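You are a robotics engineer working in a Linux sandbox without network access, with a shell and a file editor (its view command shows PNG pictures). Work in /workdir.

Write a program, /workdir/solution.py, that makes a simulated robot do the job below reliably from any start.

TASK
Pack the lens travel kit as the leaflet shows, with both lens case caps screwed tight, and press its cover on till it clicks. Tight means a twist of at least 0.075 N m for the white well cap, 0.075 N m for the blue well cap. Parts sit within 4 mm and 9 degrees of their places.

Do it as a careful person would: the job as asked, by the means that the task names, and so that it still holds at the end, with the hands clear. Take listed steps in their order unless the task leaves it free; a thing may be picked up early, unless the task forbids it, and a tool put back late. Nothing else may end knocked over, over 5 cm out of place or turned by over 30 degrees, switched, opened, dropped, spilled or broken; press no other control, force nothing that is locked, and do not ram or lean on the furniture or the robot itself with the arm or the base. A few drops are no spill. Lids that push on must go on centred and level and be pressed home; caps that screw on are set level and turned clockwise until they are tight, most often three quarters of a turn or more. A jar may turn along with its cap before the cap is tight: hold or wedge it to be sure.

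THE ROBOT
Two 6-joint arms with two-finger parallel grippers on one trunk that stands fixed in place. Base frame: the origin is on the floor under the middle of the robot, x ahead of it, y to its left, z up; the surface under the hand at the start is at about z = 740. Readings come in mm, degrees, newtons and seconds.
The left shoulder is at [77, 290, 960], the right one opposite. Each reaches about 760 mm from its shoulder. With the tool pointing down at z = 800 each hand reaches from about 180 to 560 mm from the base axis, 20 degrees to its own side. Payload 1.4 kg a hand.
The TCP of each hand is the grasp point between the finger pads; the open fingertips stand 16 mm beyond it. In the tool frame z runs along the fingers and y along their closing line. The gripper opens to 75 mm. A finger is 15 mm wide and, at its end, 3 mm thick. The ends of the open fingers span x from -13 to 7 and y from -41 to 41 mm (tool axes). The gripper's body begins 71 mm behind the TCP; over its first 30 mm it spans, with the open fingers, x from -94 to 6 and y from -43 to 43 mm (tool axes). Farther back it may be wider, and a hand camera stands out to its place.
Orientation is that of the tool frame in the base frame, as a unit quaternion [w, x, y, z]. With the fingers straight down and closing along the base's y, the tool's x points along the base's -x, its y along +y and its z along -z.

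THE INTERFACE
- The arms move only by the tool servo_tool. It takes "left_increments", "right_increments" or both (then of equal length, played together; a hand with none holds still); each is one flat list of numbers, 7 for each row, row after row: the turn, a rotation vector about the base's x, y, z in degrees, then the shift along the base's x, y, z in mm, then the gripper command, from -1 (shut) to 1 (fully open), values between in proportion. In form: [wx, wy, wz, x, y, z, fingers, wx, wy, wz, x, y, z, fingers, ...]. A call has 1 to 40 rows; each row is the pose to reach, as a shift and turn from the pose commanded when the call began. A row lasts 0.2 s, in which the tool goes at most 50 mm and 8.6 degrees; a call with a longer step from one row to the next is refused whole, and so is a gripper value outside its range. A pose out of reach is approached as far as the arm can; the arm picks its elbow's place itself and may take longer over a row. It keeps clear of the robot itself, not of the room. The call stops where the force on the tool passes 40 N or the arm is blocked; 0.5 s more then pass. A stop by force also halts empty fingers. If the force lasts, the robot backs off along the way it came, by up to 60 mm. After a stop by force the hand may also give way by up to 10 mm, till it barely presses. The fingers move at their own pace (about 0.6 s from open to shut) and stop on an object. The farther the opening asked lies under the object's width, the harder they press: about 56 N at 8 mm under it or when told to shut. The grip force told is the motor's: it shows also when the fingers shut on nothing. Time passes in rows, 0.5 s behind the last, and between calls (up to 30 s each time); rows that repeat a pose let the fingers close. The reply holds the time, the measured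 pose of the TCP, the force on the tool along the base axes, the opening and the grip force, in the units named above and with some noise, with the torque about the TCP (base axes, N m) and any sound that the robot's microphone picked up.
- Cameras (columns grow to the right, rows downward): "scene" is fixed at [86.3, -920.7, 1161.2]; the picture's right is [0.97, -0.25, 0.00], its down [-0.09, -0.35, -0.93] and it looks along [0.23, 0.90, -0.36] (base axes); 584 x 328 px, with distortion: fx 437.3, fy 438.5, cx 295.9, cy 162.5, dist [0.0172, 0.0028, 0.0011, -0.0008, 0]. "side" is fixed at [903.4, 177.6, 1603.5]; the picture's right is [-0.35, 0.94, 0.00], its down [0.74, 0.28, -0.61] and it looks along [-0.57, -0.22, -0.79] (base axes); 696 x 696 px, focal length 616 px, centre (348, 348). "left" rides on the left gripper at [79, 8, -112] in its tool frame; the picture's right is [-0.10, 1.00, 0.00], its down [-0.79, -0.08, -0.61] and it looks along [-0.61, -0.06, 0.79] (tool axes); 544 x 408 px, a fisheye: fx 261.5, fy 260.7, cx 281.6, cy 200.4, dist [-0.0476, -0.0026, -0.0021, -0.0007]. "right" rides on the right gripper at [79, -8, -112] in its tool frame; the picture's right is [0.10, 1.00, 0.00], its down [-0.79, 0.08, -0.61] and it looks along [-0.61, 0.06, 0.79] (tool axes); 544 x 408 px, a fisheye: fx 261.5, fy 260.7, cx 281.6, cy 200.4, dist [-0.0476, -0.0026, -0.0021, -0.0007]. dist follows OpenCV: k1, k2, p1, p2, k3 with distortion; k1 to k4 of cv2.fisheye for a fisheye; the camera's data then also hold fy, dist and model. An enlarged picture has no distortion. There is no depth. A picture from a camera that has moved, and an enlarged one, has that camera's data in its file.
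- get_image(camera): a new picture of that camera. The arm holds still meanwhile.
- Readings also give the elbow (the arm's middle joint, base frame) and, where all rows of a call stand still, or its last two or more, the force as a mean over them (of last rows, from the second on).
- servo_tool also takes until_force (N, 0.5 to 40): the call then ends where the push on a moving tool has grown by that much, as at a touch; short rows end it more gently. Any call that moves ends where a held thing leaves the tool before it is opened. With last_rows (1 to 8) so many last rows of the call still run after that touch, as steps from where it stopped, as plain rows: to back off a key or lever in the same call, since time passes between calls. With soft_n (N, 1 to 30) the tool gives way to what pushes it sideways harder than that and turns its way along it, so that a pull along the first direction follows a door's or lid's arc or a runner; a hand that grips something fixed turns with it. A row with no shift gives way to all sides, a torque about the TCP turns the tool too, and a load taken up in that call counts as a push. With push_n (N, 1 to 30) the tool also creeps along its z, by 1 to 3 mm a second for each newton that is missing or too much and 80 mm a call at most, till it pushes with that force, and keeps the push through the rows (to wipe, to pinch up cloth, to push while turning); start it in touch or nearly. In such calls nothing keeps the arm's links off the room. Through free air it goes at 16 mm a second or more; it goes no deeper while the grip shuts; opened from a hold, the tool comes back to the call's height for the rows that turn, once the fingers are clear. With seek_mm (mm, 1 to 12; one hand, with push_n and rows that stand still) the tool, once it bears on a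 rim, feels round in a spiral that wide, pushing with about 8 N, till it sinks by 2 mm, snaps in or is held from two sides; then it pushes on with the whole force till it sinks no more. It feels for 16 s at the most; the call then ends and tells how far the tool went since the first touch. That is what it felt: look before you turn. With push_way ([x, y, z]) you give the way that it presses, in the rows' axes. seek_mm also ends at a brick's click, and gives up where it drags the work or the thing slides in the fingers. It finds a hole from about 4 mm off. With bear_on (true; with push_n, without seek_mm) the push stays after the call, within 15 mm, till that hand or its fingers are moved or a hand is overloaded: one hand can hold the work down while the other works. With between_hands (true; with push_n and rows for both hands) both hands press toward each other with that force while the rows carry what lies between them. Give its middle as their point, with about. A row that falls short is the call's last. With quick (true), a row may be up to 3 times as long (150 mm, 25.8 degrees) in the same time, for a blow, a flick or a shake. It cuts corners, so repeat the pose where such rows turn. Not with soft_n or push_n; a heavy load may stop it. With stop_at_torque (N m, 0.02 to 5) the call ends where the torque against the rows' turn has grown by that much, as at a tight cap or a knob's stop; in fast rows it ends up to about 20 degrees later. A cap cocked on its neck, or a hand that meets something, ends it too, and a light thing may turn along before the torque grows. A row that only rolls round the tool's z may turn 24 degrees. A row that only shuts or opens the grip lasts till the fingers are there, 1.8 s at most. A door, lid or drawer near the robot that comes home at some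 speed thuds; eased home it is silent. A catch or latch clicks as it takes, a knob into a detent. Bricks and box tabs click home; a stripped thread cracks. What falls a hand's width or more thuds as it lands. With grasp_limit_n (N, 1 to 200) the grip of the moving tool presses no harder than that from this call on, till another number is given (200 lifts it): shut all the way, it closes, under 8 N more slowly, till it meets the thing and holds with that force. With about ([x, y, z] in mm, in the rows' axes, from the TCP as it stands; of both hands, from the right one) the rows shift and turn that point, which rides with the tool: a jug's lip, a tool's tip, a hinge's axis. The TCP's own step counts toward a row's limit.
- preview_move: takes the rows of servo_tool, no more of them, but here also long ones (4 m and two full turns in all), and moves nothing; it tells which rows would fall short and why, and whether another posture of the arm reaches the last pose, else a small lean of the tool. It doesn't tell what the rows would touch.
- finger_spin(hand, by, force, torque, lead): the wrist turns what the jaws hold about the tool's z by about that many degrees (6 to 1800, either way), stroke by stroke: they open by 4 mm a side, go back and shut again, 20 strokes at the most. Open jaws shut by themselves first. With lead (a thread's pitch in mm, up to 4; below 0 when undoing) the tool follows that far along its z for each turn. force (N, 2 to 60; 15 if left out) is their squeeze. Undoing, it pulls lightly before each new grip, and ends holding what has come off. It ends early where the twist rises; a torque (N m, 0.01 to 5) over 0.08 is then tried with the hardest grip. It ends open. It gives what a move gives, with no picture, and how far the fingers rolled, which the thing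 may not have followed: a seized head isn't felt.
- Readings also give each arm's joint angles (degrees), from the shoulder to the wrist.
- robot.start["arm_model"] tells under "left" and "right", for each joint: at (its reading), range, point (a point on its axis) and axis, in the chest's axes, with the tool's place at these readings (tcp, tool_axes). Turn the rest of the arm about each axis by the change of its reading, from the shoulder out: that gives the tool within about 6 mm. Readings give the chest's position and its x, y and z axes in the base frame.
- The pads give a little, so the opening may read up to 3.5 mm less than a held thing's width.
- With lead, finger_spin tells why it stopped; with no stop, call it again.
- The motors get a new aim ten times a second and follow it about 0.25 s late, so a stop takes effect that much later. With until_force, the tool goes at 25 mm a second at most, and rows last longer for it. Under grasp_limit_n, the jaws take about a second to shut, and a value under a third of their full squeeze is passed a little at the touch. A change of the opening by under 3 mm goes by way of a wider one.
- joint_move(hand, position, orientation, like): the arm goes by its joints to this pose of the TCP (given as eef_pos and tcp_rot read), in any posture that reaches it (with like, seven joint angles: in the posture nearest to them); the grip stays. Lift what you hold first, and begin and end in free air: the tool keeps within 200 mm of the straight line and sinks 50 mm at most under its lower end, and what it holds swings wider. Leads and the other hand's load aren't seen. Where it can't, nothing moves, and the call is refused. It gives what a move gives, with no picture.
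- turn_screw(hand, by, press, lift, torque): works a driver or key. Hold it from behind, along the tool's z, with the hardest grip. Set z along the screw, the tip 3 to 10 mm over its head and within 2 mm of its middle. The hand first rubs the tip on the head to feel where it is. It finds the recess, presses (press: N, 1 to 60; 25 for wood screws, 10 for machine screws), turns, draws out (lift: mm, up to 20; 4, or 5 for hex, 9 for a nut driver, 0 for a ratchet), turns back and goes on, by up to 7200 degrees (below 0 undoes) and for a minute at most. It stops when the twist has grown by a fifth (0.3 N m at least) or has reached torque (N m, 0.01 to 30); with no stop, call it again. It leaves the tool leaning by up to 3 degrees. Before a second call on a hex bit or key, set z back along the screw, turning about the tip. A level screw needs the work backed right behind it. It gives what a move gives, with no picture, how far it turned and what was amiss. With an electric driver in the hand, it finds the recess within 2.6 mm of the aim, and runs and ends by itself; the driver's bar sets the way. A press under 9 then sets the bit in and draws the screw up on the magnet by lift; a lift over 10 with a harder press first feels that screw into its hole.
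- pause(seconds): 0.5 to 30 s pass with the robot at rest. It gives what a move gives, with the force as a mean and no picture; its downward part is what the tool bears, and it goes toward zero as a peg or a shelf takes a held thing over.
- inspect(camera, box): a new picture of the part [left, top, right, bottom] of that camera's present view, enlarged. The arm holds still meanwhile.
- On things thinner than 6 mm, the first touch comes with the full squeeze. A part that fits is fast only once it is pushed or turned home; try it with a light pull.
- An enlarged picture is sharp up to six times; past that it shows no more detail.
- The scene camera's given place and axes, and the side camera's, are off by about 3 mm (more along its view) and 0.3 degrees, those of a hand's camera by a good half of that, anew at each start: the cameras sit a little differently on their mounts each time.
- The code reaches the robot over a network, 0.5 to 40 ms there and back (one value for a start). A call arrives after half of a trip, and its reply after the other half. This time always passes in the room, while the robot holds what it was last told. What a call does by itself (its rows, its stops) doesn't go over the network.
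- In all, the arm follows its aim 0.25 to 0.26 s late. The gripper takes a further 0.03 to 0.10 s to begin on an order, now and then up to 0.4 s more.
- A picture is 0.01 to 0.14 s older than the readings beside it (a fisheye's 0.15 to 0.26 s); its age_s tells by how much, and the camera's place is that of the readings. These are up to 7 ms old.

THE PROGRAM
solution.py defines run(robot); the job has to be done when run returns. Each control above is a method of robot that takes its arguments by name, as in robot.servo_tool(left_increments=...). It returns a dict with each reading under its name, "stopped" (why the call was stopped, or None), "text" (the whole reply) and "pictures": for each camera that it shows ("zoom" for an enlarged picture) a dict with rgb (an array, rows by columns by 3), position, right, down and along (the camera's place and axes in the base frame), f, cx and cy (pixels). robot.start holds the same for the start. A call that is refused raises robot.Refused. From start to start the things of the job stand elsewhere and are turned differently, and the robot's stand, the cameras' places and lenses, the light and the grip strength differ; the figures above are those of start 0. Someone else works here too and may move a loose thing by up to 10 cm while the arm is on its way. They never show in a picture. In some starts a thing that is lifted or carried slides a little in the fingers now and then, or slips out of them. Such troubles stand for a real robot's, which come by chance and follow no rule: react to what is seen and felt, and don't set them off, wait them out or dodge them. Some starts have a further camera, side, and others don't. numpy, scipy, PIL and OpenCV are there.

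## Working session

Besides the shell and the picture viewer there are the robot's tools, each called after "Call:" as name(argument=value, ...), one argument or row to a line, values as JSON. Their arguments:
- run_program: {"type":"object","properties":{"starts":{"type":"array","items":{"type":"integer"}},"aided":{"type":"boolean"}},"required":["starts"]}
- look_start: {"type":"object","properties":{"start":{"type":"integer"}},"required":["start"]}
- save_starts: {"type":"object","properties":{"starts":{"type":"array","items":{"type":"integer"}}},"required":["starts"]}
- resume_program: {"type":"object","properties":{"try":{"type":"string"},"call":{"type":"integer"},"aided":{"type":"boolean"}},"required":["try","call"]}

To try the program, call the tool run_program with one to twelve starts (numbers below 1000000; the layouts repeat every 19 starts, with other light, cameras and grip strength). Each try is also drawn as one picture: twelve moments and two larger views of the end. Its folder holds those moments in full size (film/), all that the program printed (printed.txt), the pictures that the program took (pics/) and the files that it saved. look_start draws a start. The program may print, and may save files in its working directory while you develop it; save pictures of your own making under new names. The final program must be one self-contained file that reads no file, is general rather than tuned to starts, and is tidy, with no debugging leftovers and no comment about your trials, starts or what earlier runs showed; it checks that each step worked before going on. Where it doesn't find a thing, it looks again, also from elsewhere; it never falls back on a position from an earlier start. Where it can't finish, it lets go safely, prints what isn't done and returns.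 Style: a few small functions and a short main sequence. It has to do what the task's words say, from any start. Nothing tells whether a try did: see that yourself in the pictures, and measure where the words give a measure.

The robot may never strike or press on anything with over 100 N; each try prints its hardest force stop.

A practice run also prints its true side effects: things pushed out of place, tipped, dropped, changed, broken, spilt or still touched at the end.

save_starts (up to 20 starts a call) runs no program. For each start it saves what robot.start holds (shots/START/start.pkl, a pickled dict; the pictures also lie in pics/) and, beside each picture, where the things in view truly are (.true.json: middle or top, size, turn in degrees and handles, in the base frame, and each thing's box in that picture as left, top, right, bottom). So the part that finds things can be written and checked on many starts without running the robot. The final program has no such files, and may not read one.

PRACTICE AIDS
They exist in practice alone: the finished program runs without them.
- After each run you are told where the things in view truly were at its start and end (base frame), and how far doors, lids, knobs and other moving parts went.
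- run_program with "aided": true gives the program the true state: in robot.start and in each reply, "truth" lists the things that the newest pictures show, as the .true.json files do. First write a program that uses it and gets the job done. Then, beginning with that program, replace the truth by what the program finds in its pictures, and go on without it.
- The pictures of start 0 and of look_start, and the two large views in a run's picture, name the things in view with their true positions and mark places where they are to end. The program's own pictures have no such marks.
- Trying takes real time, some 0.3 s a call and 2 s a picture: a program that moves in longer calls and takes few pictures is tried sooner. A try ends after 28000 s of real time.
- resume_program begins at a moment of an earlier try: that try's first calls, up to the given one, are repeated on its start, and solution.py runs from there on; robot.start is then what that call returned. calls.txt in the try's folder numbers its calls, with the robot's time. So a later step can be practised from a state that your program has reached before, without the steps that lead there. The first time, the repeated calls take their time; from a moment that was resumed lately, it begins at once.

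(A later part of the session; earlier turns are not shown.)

View /workdir/tmp/s.png

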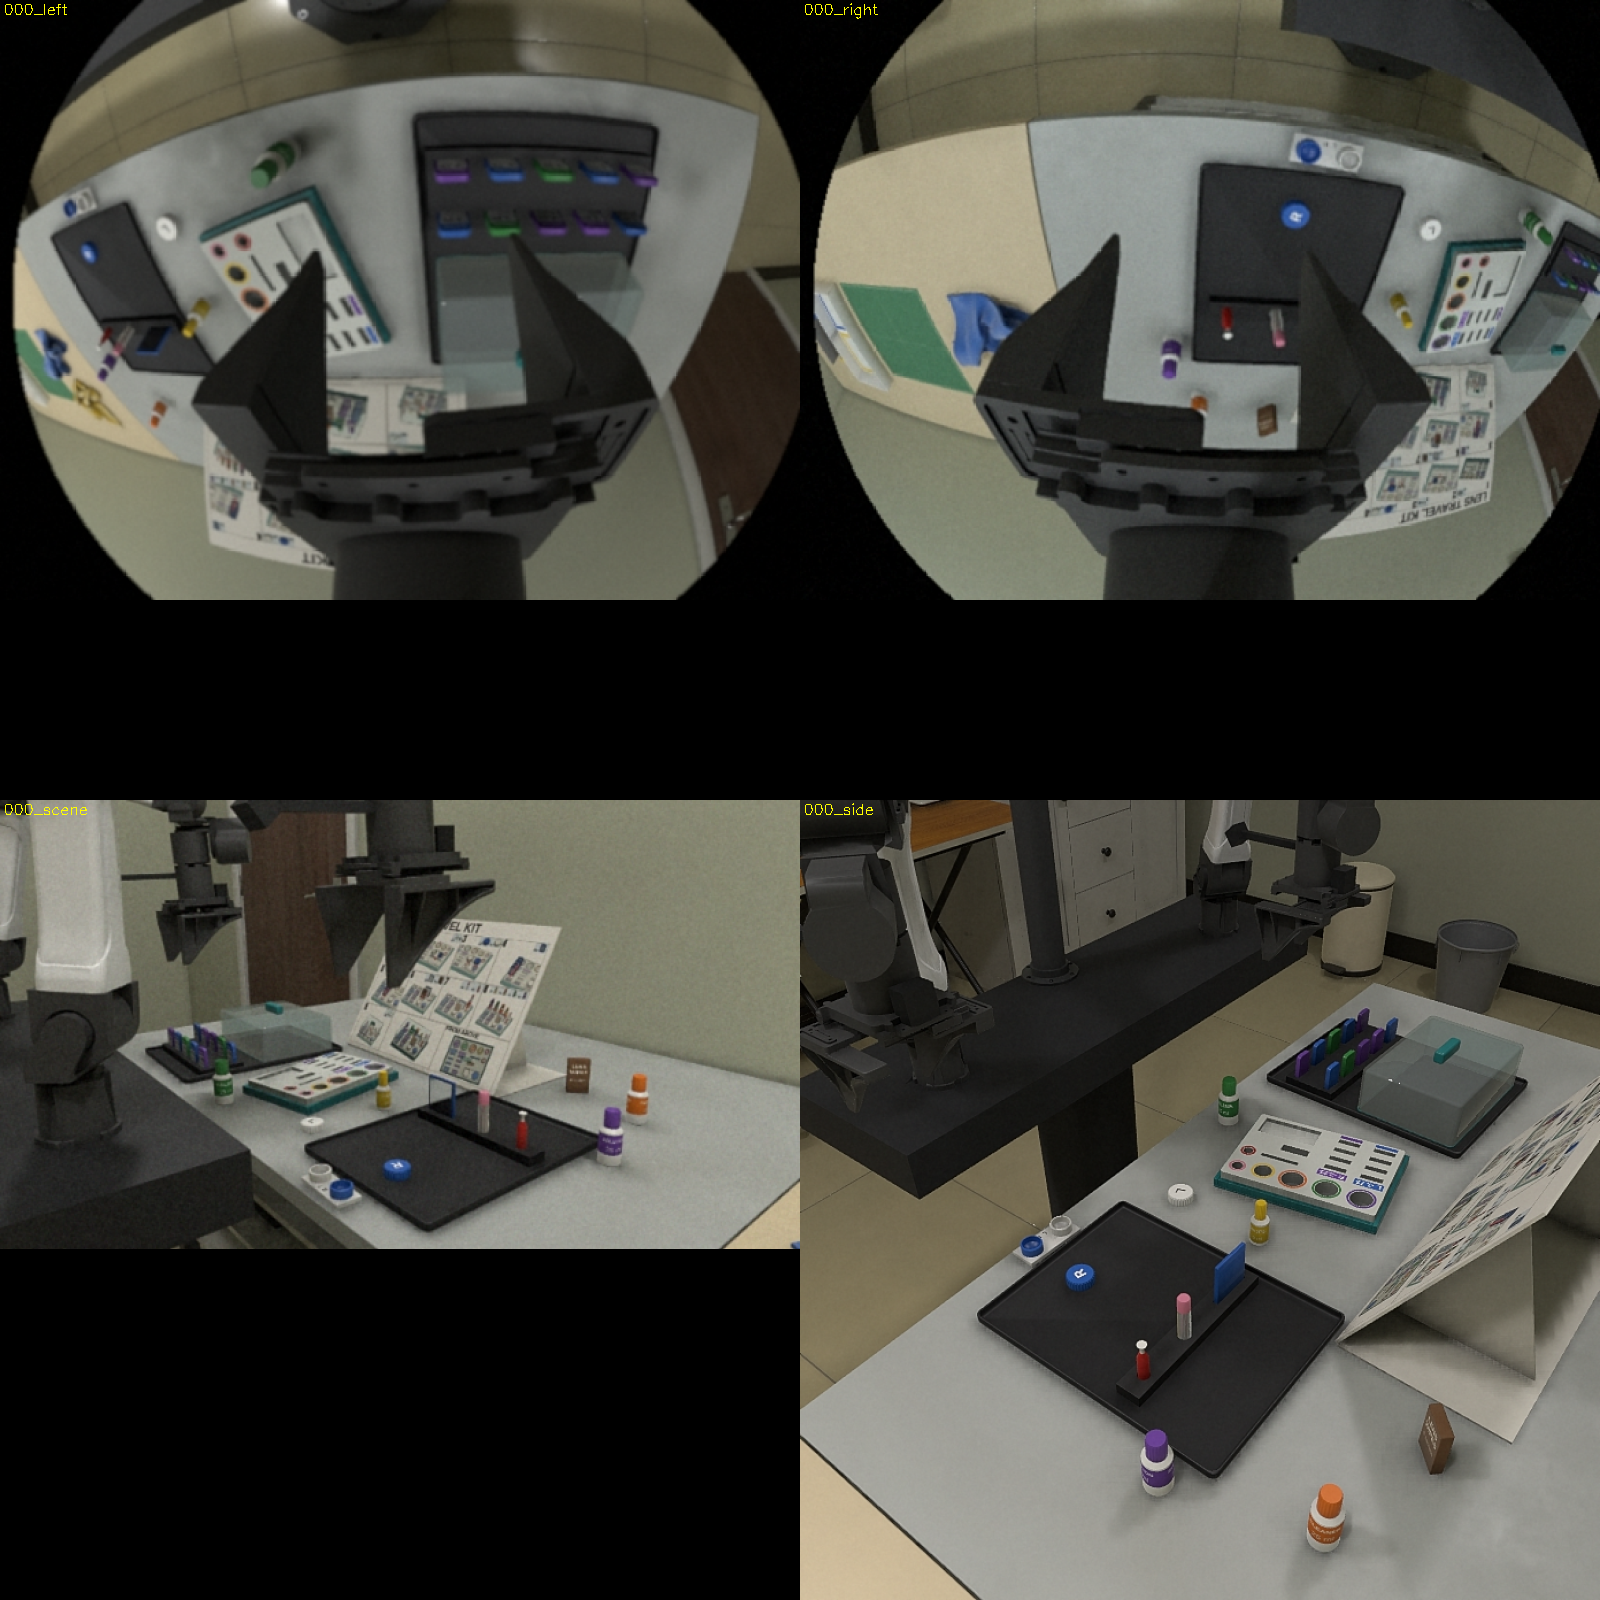

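```bash
cd /workdir && wc -l src/*.py
```

```text
  123 src/p1_geom.py
  146 src/p2_models.py
  251 src/p3_vision.py
  235 src/p4_hand.py
  171 src/p5_bench.py
  127 src/p6_plan.py
  270 src/p7_skills.py
   43 src/p8_main.py
 1366 total
```

```bash
cd /workdir && cat src/p1_geom.py src/p2_models.py
```

```text
"""Packs the lens travel kit. Lengths are in mm, angles in degrees, poses are 4 x 4 matrices."""
import collections
import itertools
import math

import cv2
import numpy as np
from scipy.linalg import block_diag
from scipy.spatial.transform import Rotation


class Trouble(Exception):
    """A step did not work out."""


# ---------------------------------------------------------------- geometry

def pose(R=np.eye(3), t=(0, 0, 0)):
    T = np.eye(4)
    T[:3, :3], T[:3, 3] = R, t
    return T


def shift(x=0, y=0, z=0):
    return pose(t=(x, y, z))


def turn(x=0, y=0, z=0):
    return pose(cv2.Rodrigues(np.radians([float(x), float(y), float(z)]))[0])


def inv(T):
    return pose(T[:3, :3].T, -T[:3, :3].T @ T[:3, 3])


def rotvec(T):
    return np.degrees(Rotation.from_matrix(T[:3, :3]).as_rotvec())


def apply(T, points):
    return np.asarray(points, float) @ T[:3, :3].T + T[:3, 3]


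def norm(v):
    return np.linalg.norm(v, axis=-1)


def unit(v):
    return v / (norm(v)[..., None] + 1e-12)


def change(A, B):
    """The turn and the shift, along the outer axes, that lead from pose A to pose B."""
    return np.r_[rotvec(B @ inv(A)), B[:3, 3] - A[:3, 3]]


def changed(T, d):
    return pose((turn(*d[:3]) @ T)[:3, :3], T[:3, 3] + d[3:])


def bearing(v):
    return math.degrees(math.atan2(v[1], v[0]))


def heading(T):
    return bearing(T[:, 0])


def lean(T):
    return math.degrees(math.acos(np.clip(T[2, 2], -1, 1)))


def ramp(x, zero, one):
    return np.clip((x - zero) / (one - zero), 0, 1)


# ---------------------------------------------------------------- the arms

UPPER_ARM, FOREARM, FOREARM_BEND, WRIST, TOOL = 264.0, 252.24, 13.76, 73.8, np.array([44, 0, 166.5])
JOINT_LOW, JOINT_HIGH = np.array([-120, -40, 19, -86, -80, -117]), np.array([120, 110, 150, 86, 80, 117])
STIFFNESS = np.array([80, 80, 80, 10, 10, 10])  # N m per radian
INWARD_SWING = 68  # Farther in, an arm comes close to the trunk.
DOWN = turn(y=180)


def forward(base, q):
    """The tool's pose at joint angles q, for an arm whose first axis passes through base."""
    a = np.radians([q[1], q[1] + q[2] - FOREARM_BEND, q[1] + q[2] + q[3]])
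    links = np.array([UPPER_ARM, FOREARM, WRIST])
    wrist = shift(*base) @ turn(z=q[0]) @ shift(20 + links @ np.sin(a), 0, links @ np.cos(a))
    return wrist @ turn(y=q[1] + q[2] + q[3]) @ turn(x=q[4]) @ turn(z=q[5]) @ shift(*TOOL)


def joints(base, T):
    """The joint angles for tool pose T; the elbow comes out straight if T is too far."""
    w = T[:3, 3] - T[:3, :3] @ TOOL - base
    swing = math.degrees(math.atan2(w[1], w[0]))
    S = turn(z=-swing) @ T
    pitch = math.atan2(S[0, 2], S[2, 2]) % (2 * math.pi)
    r, z = math.hypot(w[0], w[1]) - 20 - WRIST * math.sin(pitch), w[2] - WRIST * math.cos(pitch)
    bend = math.acos(np.clip((r * r + z * z - UPPER_ARM ** 2 - FOREARM ** 2) / (2 * UPPER_ARM * FOREARM), -1, 1))
    shoulder = math.atan2(r, z) - math.atan2(FOREARM * math.sin(bend), UPPER_ARM + FOREARM * math.cos(bend))
    elbow = bend + math.radians(FOREARM_BEND)
    side, roll = -math.asin(np.clip(S[1, 2], -1, 1)), math.atan2(S[1, 0], S[1, 1])
    return np.r_[swing, np.degrees([shoulder, elbow, pitch - shoulder - elbow, side, roll])]


def leeway(q):
    return min((q - JOINT_LOW).min(), (JOINT_HIGH - q).min())


def true_pose(base, q, play, errors):
    """The tool's pose at the readings q, given the errors of the joints, the stand and the mount, and the sag."""
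    upper, fore, wrist, side = np.sin(np.radians([q[1], q[1] + q[2] - FOREARM_BEND, q[1] + q[2] + q[3], q[4]]))
    loads = np.array([-play, wrist + 1.6 * fore + 2.4 * upper, wrist + 1.6 * fore, wrist, -0.73 * side])
    arm = forward((0, 0, 0), q + errors[:6] + np.r_[loads * errors[18:], 0])
    return shift(*base + errors[9:12]) @ turn(*errors[6:9]) @ arm @ turn(*errors[12:15]) @ shift(*errors[15:18])


ERROR_MEAN = np.r_[np.zeros(7), -0.8, np.zeros(10), 0.11, 0.13, -0.09, 0.6, 1]
ERROR_SPREAD = np.r_[0.4, 0.4, 1, 2.5, 2.5, 1.5, 0.3, 0.4, 0.3, 8, 5, 3, 0.2, 0.2, 1, 2, 1.5, 2.5, 0.02, 0.04, 0.08, 0.2, 0.2]


# ---------------------------------------------------------------- what the things look like

def lathe(*rings, x=0, y=0):
    """Corners of a round solid through rings of (radius, height)."""
    angles = np.linspace(0, 2 * np.pi, 48, endpoint=False)
    return np.array([[x + r * math.cos(a), y + r * math.sin(a), z] for r, z in rings for a in angles])


def block(*levels, x=0, y=0, bevel=0):
    """Corners of a square solid through levels of (width, depth, height)."""
    return np.unique([[x + i * (w / 2 - b), y + j * (d / 2 - bevel + b), z]
                      for w, d, z in levels for i in (-1, 1) for j in (-1, 1) for b in (0, bevel)], axis=0)


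def sunk(solids, depth):
    """What shows of painted solids that stand in a hole."""
    return [(np.maximum(corners, [-np.inf, -np.inf, depth]), paint) for corners, paint in solids
            if corners[:, 2].max() > depth]


TABLE, TRAY, PLATE = 740, 744, 764
KIT_SIZE = np.array([216, 156, 24])
KIT_CORNERS = block((220, 160, -24), (220, 160, 0))
HUES = {'red': 0, 'orange': 22, 'brown': 25, 'yellow': 48, 'green': 130, 'teal': 180, 'blue': 218, 'violet': 265,
        'purple': 275, 'pink': 342}
PAINTS = ['none', 'clear', 'dark', 'white', *HUES]
RINGS = [(-78, 48, 18.2), (-33, 48, 18.2), (12, 48, 18.2), (52, 48, 15.2), (86, 52, 11.1), (86, 16, 10.1)]
COLUMN = [(18, 38, 12), (4, 29, 8), (-16, 29, 8), (-36, 29, 8), (-56, 29, 8), (-66, 30, 6)]
FIELDS = [(x, *field) for x in (-78, -30) for field in COLUMN] + [(42, 16, 51, 6), (30, -10, 37, 13)]
KIT_PRINT = ([(lathe((r, 0), x=x, y=y), 'dark') for x, y, r in RINGS]
             + [(block((w, d, 0), x=x, y=y), 'dark') for x, y, w, d in FIELDS])
KIT_BASE = [(block((215.8, 155.9, -23), (215.8, 155.9, -10.8), bevel=1), 'teal'),
            (block((210, 150, -10), (210, 150, 0)), 'none'), (block((204, 144, 0), bevel=2.3), 'white'), *KIT_PRINT]
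FINGER = [(16, -7, 2.5), (1, -22, 4.9), (-14, -37, 8.2), (-29, -53, 14.8), (-54, -97, 24)]


def finger_solids(gap, slack=0):
    """The room that the fingers sweep as they open from gap by slack, from cuts of (z, back edge, thickness)."""
    return [np.array([[x, side * (gap / 2 + y), z] for z, back, thick in cuts
                      for x in (back, 6) for y in (0, thick + slack / 2)])
            for cuts in zip(FINGER, FINGER[1:]) for side in (-1, 1)]


def gripper_solids(sign):
    """The gripper's body, the wrist, the camera and its bracket."""
    return [block((100, 86, -54), (100, 86, -101), x=-44), block((60, 60, -101), (60, 60, -240), x=-44),
            block((30, 28, -106), (30, 28, -136), x=87, y=8 * sign), block((100, 24, -110), (100, 24, -128), x=35)]


TRUNK = [block((254, 854, 857), x=40), lathe((59, 1100), x=60, y=-300), lathe((59, 1100), x=60, y=300)]


def blister(paint):
    return [(block((16, 6, 0), (27.6, 6.7, 6), (27.6, 6.7, 42), (25.6, 6.7, 44.8), (20, 6, 45.8), bevel=0.3), paint)]


def bottle(paint, radius=14, label=16, shoulder=44, neck=9.7):
    return [(lathe((radius - 1.5, 0), (radius, 1.5), (radius, label)), 'clear'),
            (lathe((radius, label), (radius, shoulder - 2)), paint),
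            (lathe((radius, shoulder - 2), (radius, shoulder), (neck, shoulder + 4)), 'clear'),
            (lathe((neck, shoulder + 4), (neck, shoulder + 24), (neck - 1.3, shoulder + 26)), paint)]


def cap(paint):
    return [(lathe((16.15, 0), (16.15, 10), (15.3, 11)), 'clear' if paint == 'white' else paint),
            (lathe((15.3, 11)), paint)]


CASE = [(block((78.2, 32.4, 7.3)), 'white'), (lathe((12.8, 7.3), (12.8, 17.8), x=-23), 'clear'),
        (lathe((12.8, 7.3), (12.8, 17.8), x=23), 'blue')]
MIRROR = [(block((44, 4, 0), (50, 5, 4), (50, 5, 63), (48, 4, 64), bevel=0.4), 'blue')]
WIPES = [(block((36, 12, 0), (36, 12, 57), bevel=0.4), 'brown')]
TUBE = [(lathe((6, 0), (7, 1.5), (7, 50)), 'clear'), (lathe((7, 50), (7, 65), (6, 66)), 'pink')]
WAND = [(lathe((5, 0), (6, 1.5), (6, 38), (3.2, 46)), 'red'), (lathe((2.3, 46), (2.3, 51)), 'clear'),
        (lathe((2.3, 51), (5.1, 57)), 'clear')]
HANDLE = [(block((55, 15, 73), (55, 15, 86.4), (50.4, 10.4, 88.7), bevel=2.2), 'teal')]
TRAY_RIM = [(block((318, 238, 0), (318, 238, 10.5), bevel=5), 'dark')]
SHELL = [(block((212, 152, 0), (212, 152, 73)), 'clear')]


ROUND, FLAT, EDGE = range(0, 360, 15), (0, 180), (90, 270)
RISKY = 10  # Holds of this cost and over only serve to fetch a part nearer.

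# A way to hold a part: the fingertips' height, its width there, the bearings of the tool's x, a cost,
# the place along the part, how far the fingertips reach past that place, and how far the closing jaws turn the part.
Hold = collections.namedtuple('Hold', 'tips width bearings risk x bite skew', defaults=(ROUND, 0, 0, 6, 0))


def bottle_holds(height, width):
    """All but the first are for the end of the arm's reach, where the camera comes close to the table."""
    return [Hold(height - below, width, risk=risk, bite=bite) for below, bite, risk in ((19, 6, 0), (11, 3, 5), (9, 0, 12))]


class Part:
    """A thing to pack: its looks, where it is held and where it goes. Its frame stands at its foot.

    core is a point that shows its paint from all sides; seat is its place, from the middle of the kit's top;
    turns are those it may sit in; snug marks the axes along which it has no bevel to lead it into its seat.
    """

    def __init__(self, name, solids, paint, core, size, seat, holds, turns=(0,), snug=(0, 0), racked=False,
                 fastening=None):
        self.name, self.solids, self.paint, self.core, self.size = name, solids, paint, np.array(core), np.array(size)
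        self.seat, self.holds, self.turns, self.snug, self.racked = shift(*seat), holds, turns, np.array(snug), racked
        self.fastening, self.showing, self.pose, self.failures = fastening, sunk(solids, 12 * racked), None, []
        self.inserted = self.packed = False

    def hulls(self, T):
        return [apply(T, corners) for corners, _ in self.showing + SHELL * (self.solids is HANDLE)]


def leaflet_parts():
    """The parts in the leaflet's order."""
    parts = [Part('lens case', CASE, 'blue', (23, 0, 14), (79, 33, 18), (52, -48, -6),
                  [Hold(10, 26, x=-23), Hold(10, 26, x=23)], snug=(1, 1))]
    for paint, x in (('white', 29), ('blue', 75)):
        parts.append(Part(paint + ' cap', cap(paint), paint, (0, 0, 10), (32.5, 32.5, 11), (x, -48, 4),
                          [Hold(2.5, 32), Hold(7, 32, risk=6)], ROUND, fastening='thread'))
    for (paint, x), y in itertools.product((('blue', -78), ('purple', -30)), (4, -16, -36, -56)):
        parts.append(Part(paint + ' blister', blister(paint), paint, (0, 0, 43), (28, 7, 46), (x, y, -17),
                          [Hold(29, 7, FLAT, abs(a), skew=a) for a in (0, -6, 6)] + [Hold(27, 28, EDGE, 1)],
                          snug=(0, 1), racked=True))
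    parts += [Part('mirror', MIRROR, 'blue', (0, 0, 63), (50, 5, 64), (42, 16, -18),
                   [Hold(45, 5, FLAT), Hold(45, 50, EDGE, 1)], snug=(0, 1), racked=True),
              Part('wipes', WIPES, 'brown', (0, 0, 54), (36, 12, 57), (30, -10, -18),
                   [Hold(39, 12, FLAT), Hold(39, 36, EDGE, 1)]
                   + [Hold(39, 33, FLAT, 15, skew=a) for a in (-45, -25, 25, 45)], FLAT, snug=(1, 1)),
              Part('tweezers tube', TUBE, 'pink', (0, 0, 59), (14, 14, 66), (86, 52, -18),
                   [Hold(48, 14)], ROUND, snug=(0, 1), racked=True),
              Part('wand', WAND, 'red', (0, 0, 28), (12, 12, 57), (86, 16, -18), [Hold(23, 12)], ROUND, racked=True)]
    for name, paint, x in (('solution', 'violet', -78), ('saline', 'green', -33), ('cleaner', 'orange', 12)):
        parts.append(Part(name + ' bottle', bottle(paint), paint, (0, 0, 61), (28, 28, 70), (x, 48, -18),
                          bottle_holds(70, 19.5), ROUND))
    parts.append(Part('drops bottle', bottle('yellow', 11, 6, 34, 6.6), 'yellow', (0, 0, 52), (22, 22, 60),
                      (52, 48, -18), bottle_holds(60, 13.2), ROUND))
    parts.append(Part('cover', HANDLE, 'teal', (0, 0, 82), (212, 152, 73), (0, 0, -10),
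                      [Hold(75.5, 16.5, FLAT), Hold(75.5, 56.5, EDGE, 1)], FLAT, fastening='click'))
    return parts


def spare_parts():
    """The things that stay in their rack."""
    return [Part('green blister', blister('green'), 'green', (0, 0, 43), (28, 7, 46), (0, 0, 0), [], racked=True)
            for _ in range(2)]
```

```bash
cd /workdir && cat src/p5_bench.py src/p6_plan.py
```

```text
# ---------------------------------------------------------------- the bench

# Places to look from: x, y, z, and the tool's roll, outward lean and turn.
STATIONS = {'right': [(450, -50, 950, 10, 28, 20), (450, -250, 950, 0, 25, -10), (560, -380, 950, 0, 38, 10),
                      (450, -480, 950, -10, 25, 40), (270, -480, 950, 0, 0, -20), (270, -280, 950, 0, 5, 25),
                      (290, -70, 950, 0, 0, -20)],
            'left': [(420, 80, 950, -10, 25, -20), (520, 260, 950, 0, 30, 10), (440, 400, 950, 10, 20, -35),
                     (300, 400, 950, 0, 0, -20), (290, 140, 950, 0, 0, 25)]}
FIRST_STATIONS = [(420, -20, 950, 10, 25, 20), (350, 0, 960, 0, 15, 0), (450, 0, 970, 0, 35, 0)]
KIT_STATIONS = [(-90, 60, 900, 0, 0, -40), (-20, 20, 900, -12, 30, -80), (-30, 0, 885, 12, 20, 30),
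                (-40, 20, 885, 0, 10, 85)]
SIDESTEPS = [(0, 0, 0, 0, 0, 0), (-30, -50, -30, 0, 0, 30), (50, 30, -20, 0, 5, -30)]


def station(hand, x, y, z, roll, outward, spin):
    return shift(x, y, z) @ turn(z=bearing([x, y, z] - hand.base)) @ turn(roll, -outward) @ turn(z=spin) @ DOWN


class Bench:
    """The two hands, and what they have seen on the table."""

    def __init__(self, robot):
        self.sounds = []
        self.hands = [Hand(robot, side, self.sounds) for side in ('right', 'left')]
        self.parts, self.spares = leaflet_parts(), spare_parts()
        self.kit, self.tray, self.working, self.rounds = None, None, self.hands[1], 0

    def parking(self, hand):
        """Where an idle hand waits: aside, with its camera overlooking the kit."""
        x, y = self.kit.pose[:2, 3] if self.kit else (430, 30)
        place = np.array([300, y + 330 * hand.sign, 970])
        spin = np.clip(bearing([x, y, 0] - place) - bearing(place - hand.base), -75, 75)
        return station(hand, *place, 0, 0, spin) @ turn(y=-52)

    def use(self, hand):
        """Makes room for a hand."""
        idle, self.working = self.working, hand
        if idle is not hand:
            idle.fly(self.parking(idle))

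    def visit(self, hand, stations):
        self.use(hand)
        for place in stations:
            hand.fly(station(hand, *place), 885)
            yield hand.look()

    def find_kit(self):
        for view in self.visit(self.hands[0], FIRST_STATIONS):
            score, T = match_kit(view, shift(430, 30, PLATE), 200, range(0, 360, 5))
            if score > 0.4:
                self.kit = Kit(self.hands, T)
                return
        raise Trouble("the kit's base is not in sight")

    def kit_stations(self, hand):
        x, y = self.kit.pose[:2, 3]
        return [(x + dx, y + dy * hand.sign, *rest) for dx, dy, *rest in KIT_STATIONS]

    def calibrate(self, hand):
        """Learns the errors of an arm and its camera by looking at the kit from several sides; tells how often it saw it."""
        corners, sights = apply(self.kit.pose, KIT_CORNERS), 0
        wide, close = zip(*((view, hand.look(corners)) for view in self.visit(hand, self.kit_stations(hand))))
        hand.sight_fingers(wide)
        for view in close:
            view.refresh()
            if self.kit.sight(view, self.kit.pose):
                hand.white, sights = self.kit.whiteness(view), sights + 1
        return sights

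    def look_round(self):
        """Looks over the table, each time from other places. Each loose part gets the surest place that is vacant."""
        sidestep, finds = SIDESTEPS[self.rounds % len(SIDESTEPS)], {}
        self.rounds += 1
        hands = self.working, self.other_hand(self.working)
        views = [view for hand in hands for view in self.visit(hand, np.add(STATIONS[hand.side], sidestep))]
        earlier = {part: part.pose for part in self.parts + self.spares if not part.packed}
        for part in earlier:
            part.pose, part.showing = None, sunk(part.solids, 12 * part.racked)
        for part in sorted(earlier, key=lambda part: -part.size.max()):
            if part.name not in finds:
                finds[part.name] = search(views, part)
                print('  find', part.name, *['%.2f %s' % (s, T[:3, 3].round()) for s, T in finds[part.name][:6] if s > 0.2])  #D
            places = [T for score, T in finds[part.name] if score > 0.4]
            places += [T for other, T in earlier.items() if other.name == part.name and T is not None]
            part.pose = next((T for T in places if self.vacant(part, T)), None)
        self.find_tray(views)

    def find_tray(self, views):
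        """Fits the rim of the tray under the tool rack; the mirror and the tube in that rack tell about where it is."""
        mirror, tube = (part for part in self.parts if part.solids is MIRROR or part.solids is TUBE)
        if all(part.pose is not None and not part.packed for part in (mirror, tube)):
            along = bearing((mirror.pose - tube.pose)[:, 3]) - 90
            self.tray = shift(*tube.pose[:2, 3], TABLE) @ turn(z=along) @ shift(-40, 13)
        if self.tray is not None:
            near = views_of(views, self.tray[:3, 3], 6)
            seen = fit(near, TRAY_RIM, self.tray, [0.01, 0.01, 3, 10, 10, 0.01], 10)
            print('  find tray %.2f' % seen.support, change(self.tray, seen.pose))  #D
            self.tray = seen.pose if seen.support > 0.4 else self.tray

    def find(self, part):
        for _ in SIDESTEPS:
            if part.pose is None:
                self.look_round()
        if part.pose is None:
            raise Trouble(f'the {part.name} is not in sight')

    def survey(self):
        """Finds the kit, the arms' errors and the parts."""
        for _ in range(3):
            self.find_kit()
            if all(self.calibrate(hand) > 2 for hand in self.hands):
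                break
        else:
            raise Trouble("the kit's base cannot be measured")
        for part in self.parts:
            self.find(part)

    def others(self, part):
        return [other for other in self.parts + self.spares if other is not part and other.pose is not None]

    def vacant(self, part, T):
        taken = [(other.pose, other.size + 30 * (part.racked and other.racked)) for other in self.others(part)]
        taken.append((self.kit.pose, KIT_SIZE))
        return all(np.any(abs(apply(inv(U) @ T, part.core)[:2]) > size[:2] / 2 + 4) for U, size in taken)

    def other_hand(self, hand):
        return self.hands[hand is self.hands[0]]

    def look_at(self, hand, part, T, screens=()):
        """A close picture of a part at about pose T."""
        corners = apply(T, np.vstack([corners for corners, _ in part.solids]))
        view = hand.look(corners[:, None] + block((20, 20, -10), (20, 20, 10)))
        nearer = [other for other in self.others(part)
                  if norm((other.pose - view.pose)[:2, 3]) < norm((T - view.pose)[:2, 3]) and other.solids is not CASE]
        view.hide([hull for other in nearer for hull in other.hulls(other.pose)] + list(screens))
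        return view

    def sight_kit(self, hand, screens=(), guess=None):
        """Looks at the kit and sets the hand's pose right by it; tells whether it was in sight."""
        guess = self.kit.pose if guess is None else guess
        packed = [part for part in self.parts if part.packed]
        view = hand.look(apply(guess, KIT_CORNERS))
        view.hide([hull for part in packed for hull in part.hulls(guess @ part.seat)] + list(screens))
        if not self.kit.sight(view, guess):
            return False
        hand.drift = view.pose @ inv(hand.pose @ hand.camera) @ hand.drift
        for part in packed:
            part.pose = self.kit.pose @ part.seat
        return True

    def follow_kit(self, hand, screens=()):
        """Makes sure of the kit's place. If it is gone from there, each hand looks for it round about."""
        if self.sight_kit(hand, screens):
            return
        for watcher in (hand, self.other_hand(hand)):
            guess = match_kit(watcher.look(), self.kit.pose, 130, range(-60, 65, 5)).pose
            if self.sight_kit(watcher, screens, guess) or self.sight_kit(watcher, screens):
                return
        raise Trouble("the kit's base is not in sight")

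    def obstacles(self, part):
        """The trunk, the other parts, the tray and its rack, the leaflet that leans behind it, the kit and the table."""
        x, y = self.tray[:2, 3]
        walls = [(4, 238, 10, -157.5, 0), (4, 238, 10, 157.5, 0), (318, 4, 10, 0, -117.5), (318, 4, 10, 0, 117.5),
                 (40, 220, 18, 40, 0), (318, 238, 2, 0, 0)]
        hulls = TRUNK + [hull for other in self.others(part) for hull in other.hulls(other.pose)]
        hulls += [apply(self.tray, block((w, d, h), x=dx, y=dy)) for w, d, h, dx, dy in walls]
        hulls.append(np.array([[x + dx, y + dy, TABLE + h] for dy in (88, 560) for dx, h in ((165, 0), (340, 280))]))
        return hulls + [apply(self.kit.pose, block((*KIT_SIZE[:2], -3))), block((4000, 4000, TABLE - 2))]


# ---------------------------------------------------------------- choosing a grip

# tool is the tool's pose on the part once the jaws have closed, reach that before.
Grip = collections.namedtuple('Grip', 'hand tool reach width')
Plan = collections.namedtuple('Plan', 'cost grip stopover')
TILTS = (*range(-40, 70, 5), 68, 71, 73, 75)
CAP_PRESS = 10  # N; keeps the lens case wedged in its pocket while a cap is turned


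def tool_on_part(hold, azimuth, tilt):
    """The tool's pose on a part: its pads on an upright line, the lowest fingertip corner at the hold's height."""
    height = hold.tips + hold.bite * math.cos(math.radians(tilt)) + 6.5 * abs(math.sin(math.radians(tilt)))
    return shift(hold.x, 0, height) @ turn(z=azimuth) @ turn(y=-tilt) @ DOWN @ shift(0.5, 0, hold.bite - 16)


def turned(costs, angle):
    """The costs of the grips if the part stands turned by this angle."""
    return np.roll(costs, -angle // ROUND.step, axis=-1)


class Planner:
    """Weighs the grips on one part by how well the arms reach them and how clear they stay of other things."""

    def __init__(self, bench, part):
        self.bench, self.part = bench, part
        around = np.r_[np.arange(0, 360, 7.5) + heading(bench.kit.pose), np.arange(0, 360, 90) + heading(bench.tray)]
        self.ways = np.array([[math.cos(a) * math.cos(b), math.sin(a) * math.cos(b), math.sin(b)]
                              for a in np.radians(around) for b in np.radians([0, 10, 20, 32, 45, 60, 75, 90])])
        self.extents = np.array([(hull @ self.ways.T).max(0) for hull in bench.obstacles(part)])
        self.idle = {hand: bench.parking(bench.other_hand(hand)) for hand in bench.hands}

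    def clearances(self, hulls):
        """How far these solids stay from each obstacle, if they come from above."""
        nearest = (np.array(hulls) @ self.ways.T).min(1)
        return (nearest[:, None] - self.extents).max(2).min(0)

    def cost(self, hand, T, width, slack=5, lift=25, bend=36):
        """Grows near the joints' limits, other things and the idle hand; a stretched arm is hard to steer."""
        room, elbow = hand.posture(T)
        above, elbow = np.minimum(hand.posture(shift(z=lift) @ T), (room, elbow)) if room > 0 else (0, 0)
        if above <= 0:
            return np.inf
        solids = finger_solids(width, slack) + hand.body
        clear = self.clearances(apply(T, solids))
        if T[0, 3] < 350:  # The robot keeps its commands off the trunk, and the trunk must not hide the part.
            command = hand.pushing(T, [0, 0, -CAP_PRESS * self.part.inserted])
            sight = np.r_[block((2, 2, -112), x=79, y=8 * hand.sign), block((2, 2, 0))]
            clear = np.r_[clear, self.clearances([*apply(command, solids), apply(T, sight)])[:len(TRUNK)]]
        apart = norm((T - self.idle[hand])[:2, 3])
        failures = sum(failed is hand and norm((U - T)[:2, 3]) < 30 and np.trace(U[:3, :3].T @ T[:3, :3]) > 2.8
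                       for failed, U in self.part.failures)
        margins = np.r_[room / 1.5, 1 + room / 6, (elbow - bend) / 6, np.minimum(clear, clear / 2.5), (apart - 130) / 15]
        return 10 * np.exp(-margins).sum() + 15 * failures

    def costs(self, T, taking, turns=(0,)):
        """The cost of each grip, by hand, hold, tilt and azimuth, to take or leave the part at pose T in any of these turns."""
        table = np.full((2, len(self.part.holds), len(TILTS), len(ROUND)), np.inf)
        for index in np.ndindex(table.shape):
            hold = self.part.holds[index[1]]
            if any((ROUND[index[3]] - angle) % 360 in hold.bearings for angle in turns):
                hand, tool, reach, width = self.grip(index)
                cost = self.cost(hand, T @ reach, width, 11, bend=28) if taking else self.cost(hand, T @ tool, width)
                table[index] = cost + (TILTS[index[2]] / 35) ** 2 + hold.risk
        return table

    def grip(self, index):
        """A part taken by an almost level tool is put down leaning a little, so that the camera stays off the tray."""
        hold, tilt = self.part.holds[index[1]], TILTS[index[2]]
        tool, reach = (tool_on_part(hold, ROUND[index[3]], angle) for angle in (min(tilt, 68), tilt))
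        return Grip(self.bench.hands[index[0]], tool, turn(z=hold.skew) @ reach, hold.width)

    def cheapest(self, costs):
        return self.grip(np.unravel_index(costs.argmin(), costs.shape))

    def picks(self):
        """The costs where the part stands. If it seems to stand a little too high, so do the things about it."""
        return self.costs(shift(z=np.clip(TRAY - self.part.pose[2, 3], -3, 0)) @ self.part.pose, True)

    def places(self):
        """The costs at the seat, where the camera of a steeply tilted tool sees little of the kit."""
        costs = self.costs(self.bench.kit.pose @ self.part.seat, False) + (np.array(TILTS)[:, None] / 48) ** 8
        costs[:, [hold.risk >= RISKY for hold in self.part.holds]] = np.inf
        return np.min([turned(costs, angle) for angle in self.part.turns], axis=0)

    def stopovers(self):
        """Free places on the tray where the part can be set down and gripped anew."""
        room = lathe((norm(self.part.size[:2]) / 2, 4))
        spots = [self.bench.tray @ shift(x, y, TRAY - TABLE) for x in (-105, -35, 110) for y in (-65, 0, 65)]
        return [T for T in spots if not self.part.racked and self.clearances([apply(T, room)]).min() > 4]

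    def plan(self):
        """The best grip that takes the part to its seat, or first to a stopover if that is much easier."""
        picks, places = self.picks(), self.places()
        plans = [Plan((picks + places).min(), self.cheapest(picks + places), None)]
        for spot in self.stopovers() if plans[0].cost > picks.min() + places.min() + 10 else []:
            costs = self.costs(spot, False, ROUND)
            for angle in ROUND:
                there, on = picks + turned(costs, angle), turned(costs, angle) + places
                plans.append(Plan(there.min() + on.min() + 10, self.cheapest(there), spot @ turn(z=angle)))
        return min(plans, key=lambda plan: plan.cost)

    def best_seat(self, grip, held):
        """The seat, in the turn that the hand best brings the held part to."""
        return min((self.part.seat @ turn(z=angle) for angle in self.part.turns),
                   key=lambda seat: self.cost(grip.hand, self.bench.kit.pose @ seat @ inv(held), grip.width))

    def opening(self, width, T):
        """The jaws' opening, at tool pose T, that leaves the most room to both the part and its neighbours."""
        def crowding(slack):
            clear = self.clearances(apply(T, finger_solids(width, slack)))
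            return np.exp(-np.r_[clear, slack / 2] / 2.5).sum()
        return width + min(range(6, 20, 2), key=crowding)


def share_out(bench, name):
    """Of the loose parts of this name, gives each seat the one that is best brought there."""
    alike = [part for part in bench.others(None) if part.name == name and not part.packed]
    if len(alike) < 2:
        return
    planners = [Planner(bench, part) for part in alike]
    picks, places = [(planner.picks(), planner.part.pose) for planner in planners], [p.places() for p in planners]
    best = min(itertools.permutations(picks),
               key=lambda order: sum(min((pick + place).min(), 1e3) for (pick, _), place in zip(order, places)))
    for part, (_, T) in zip(alike, best):
        part.pose = T
```

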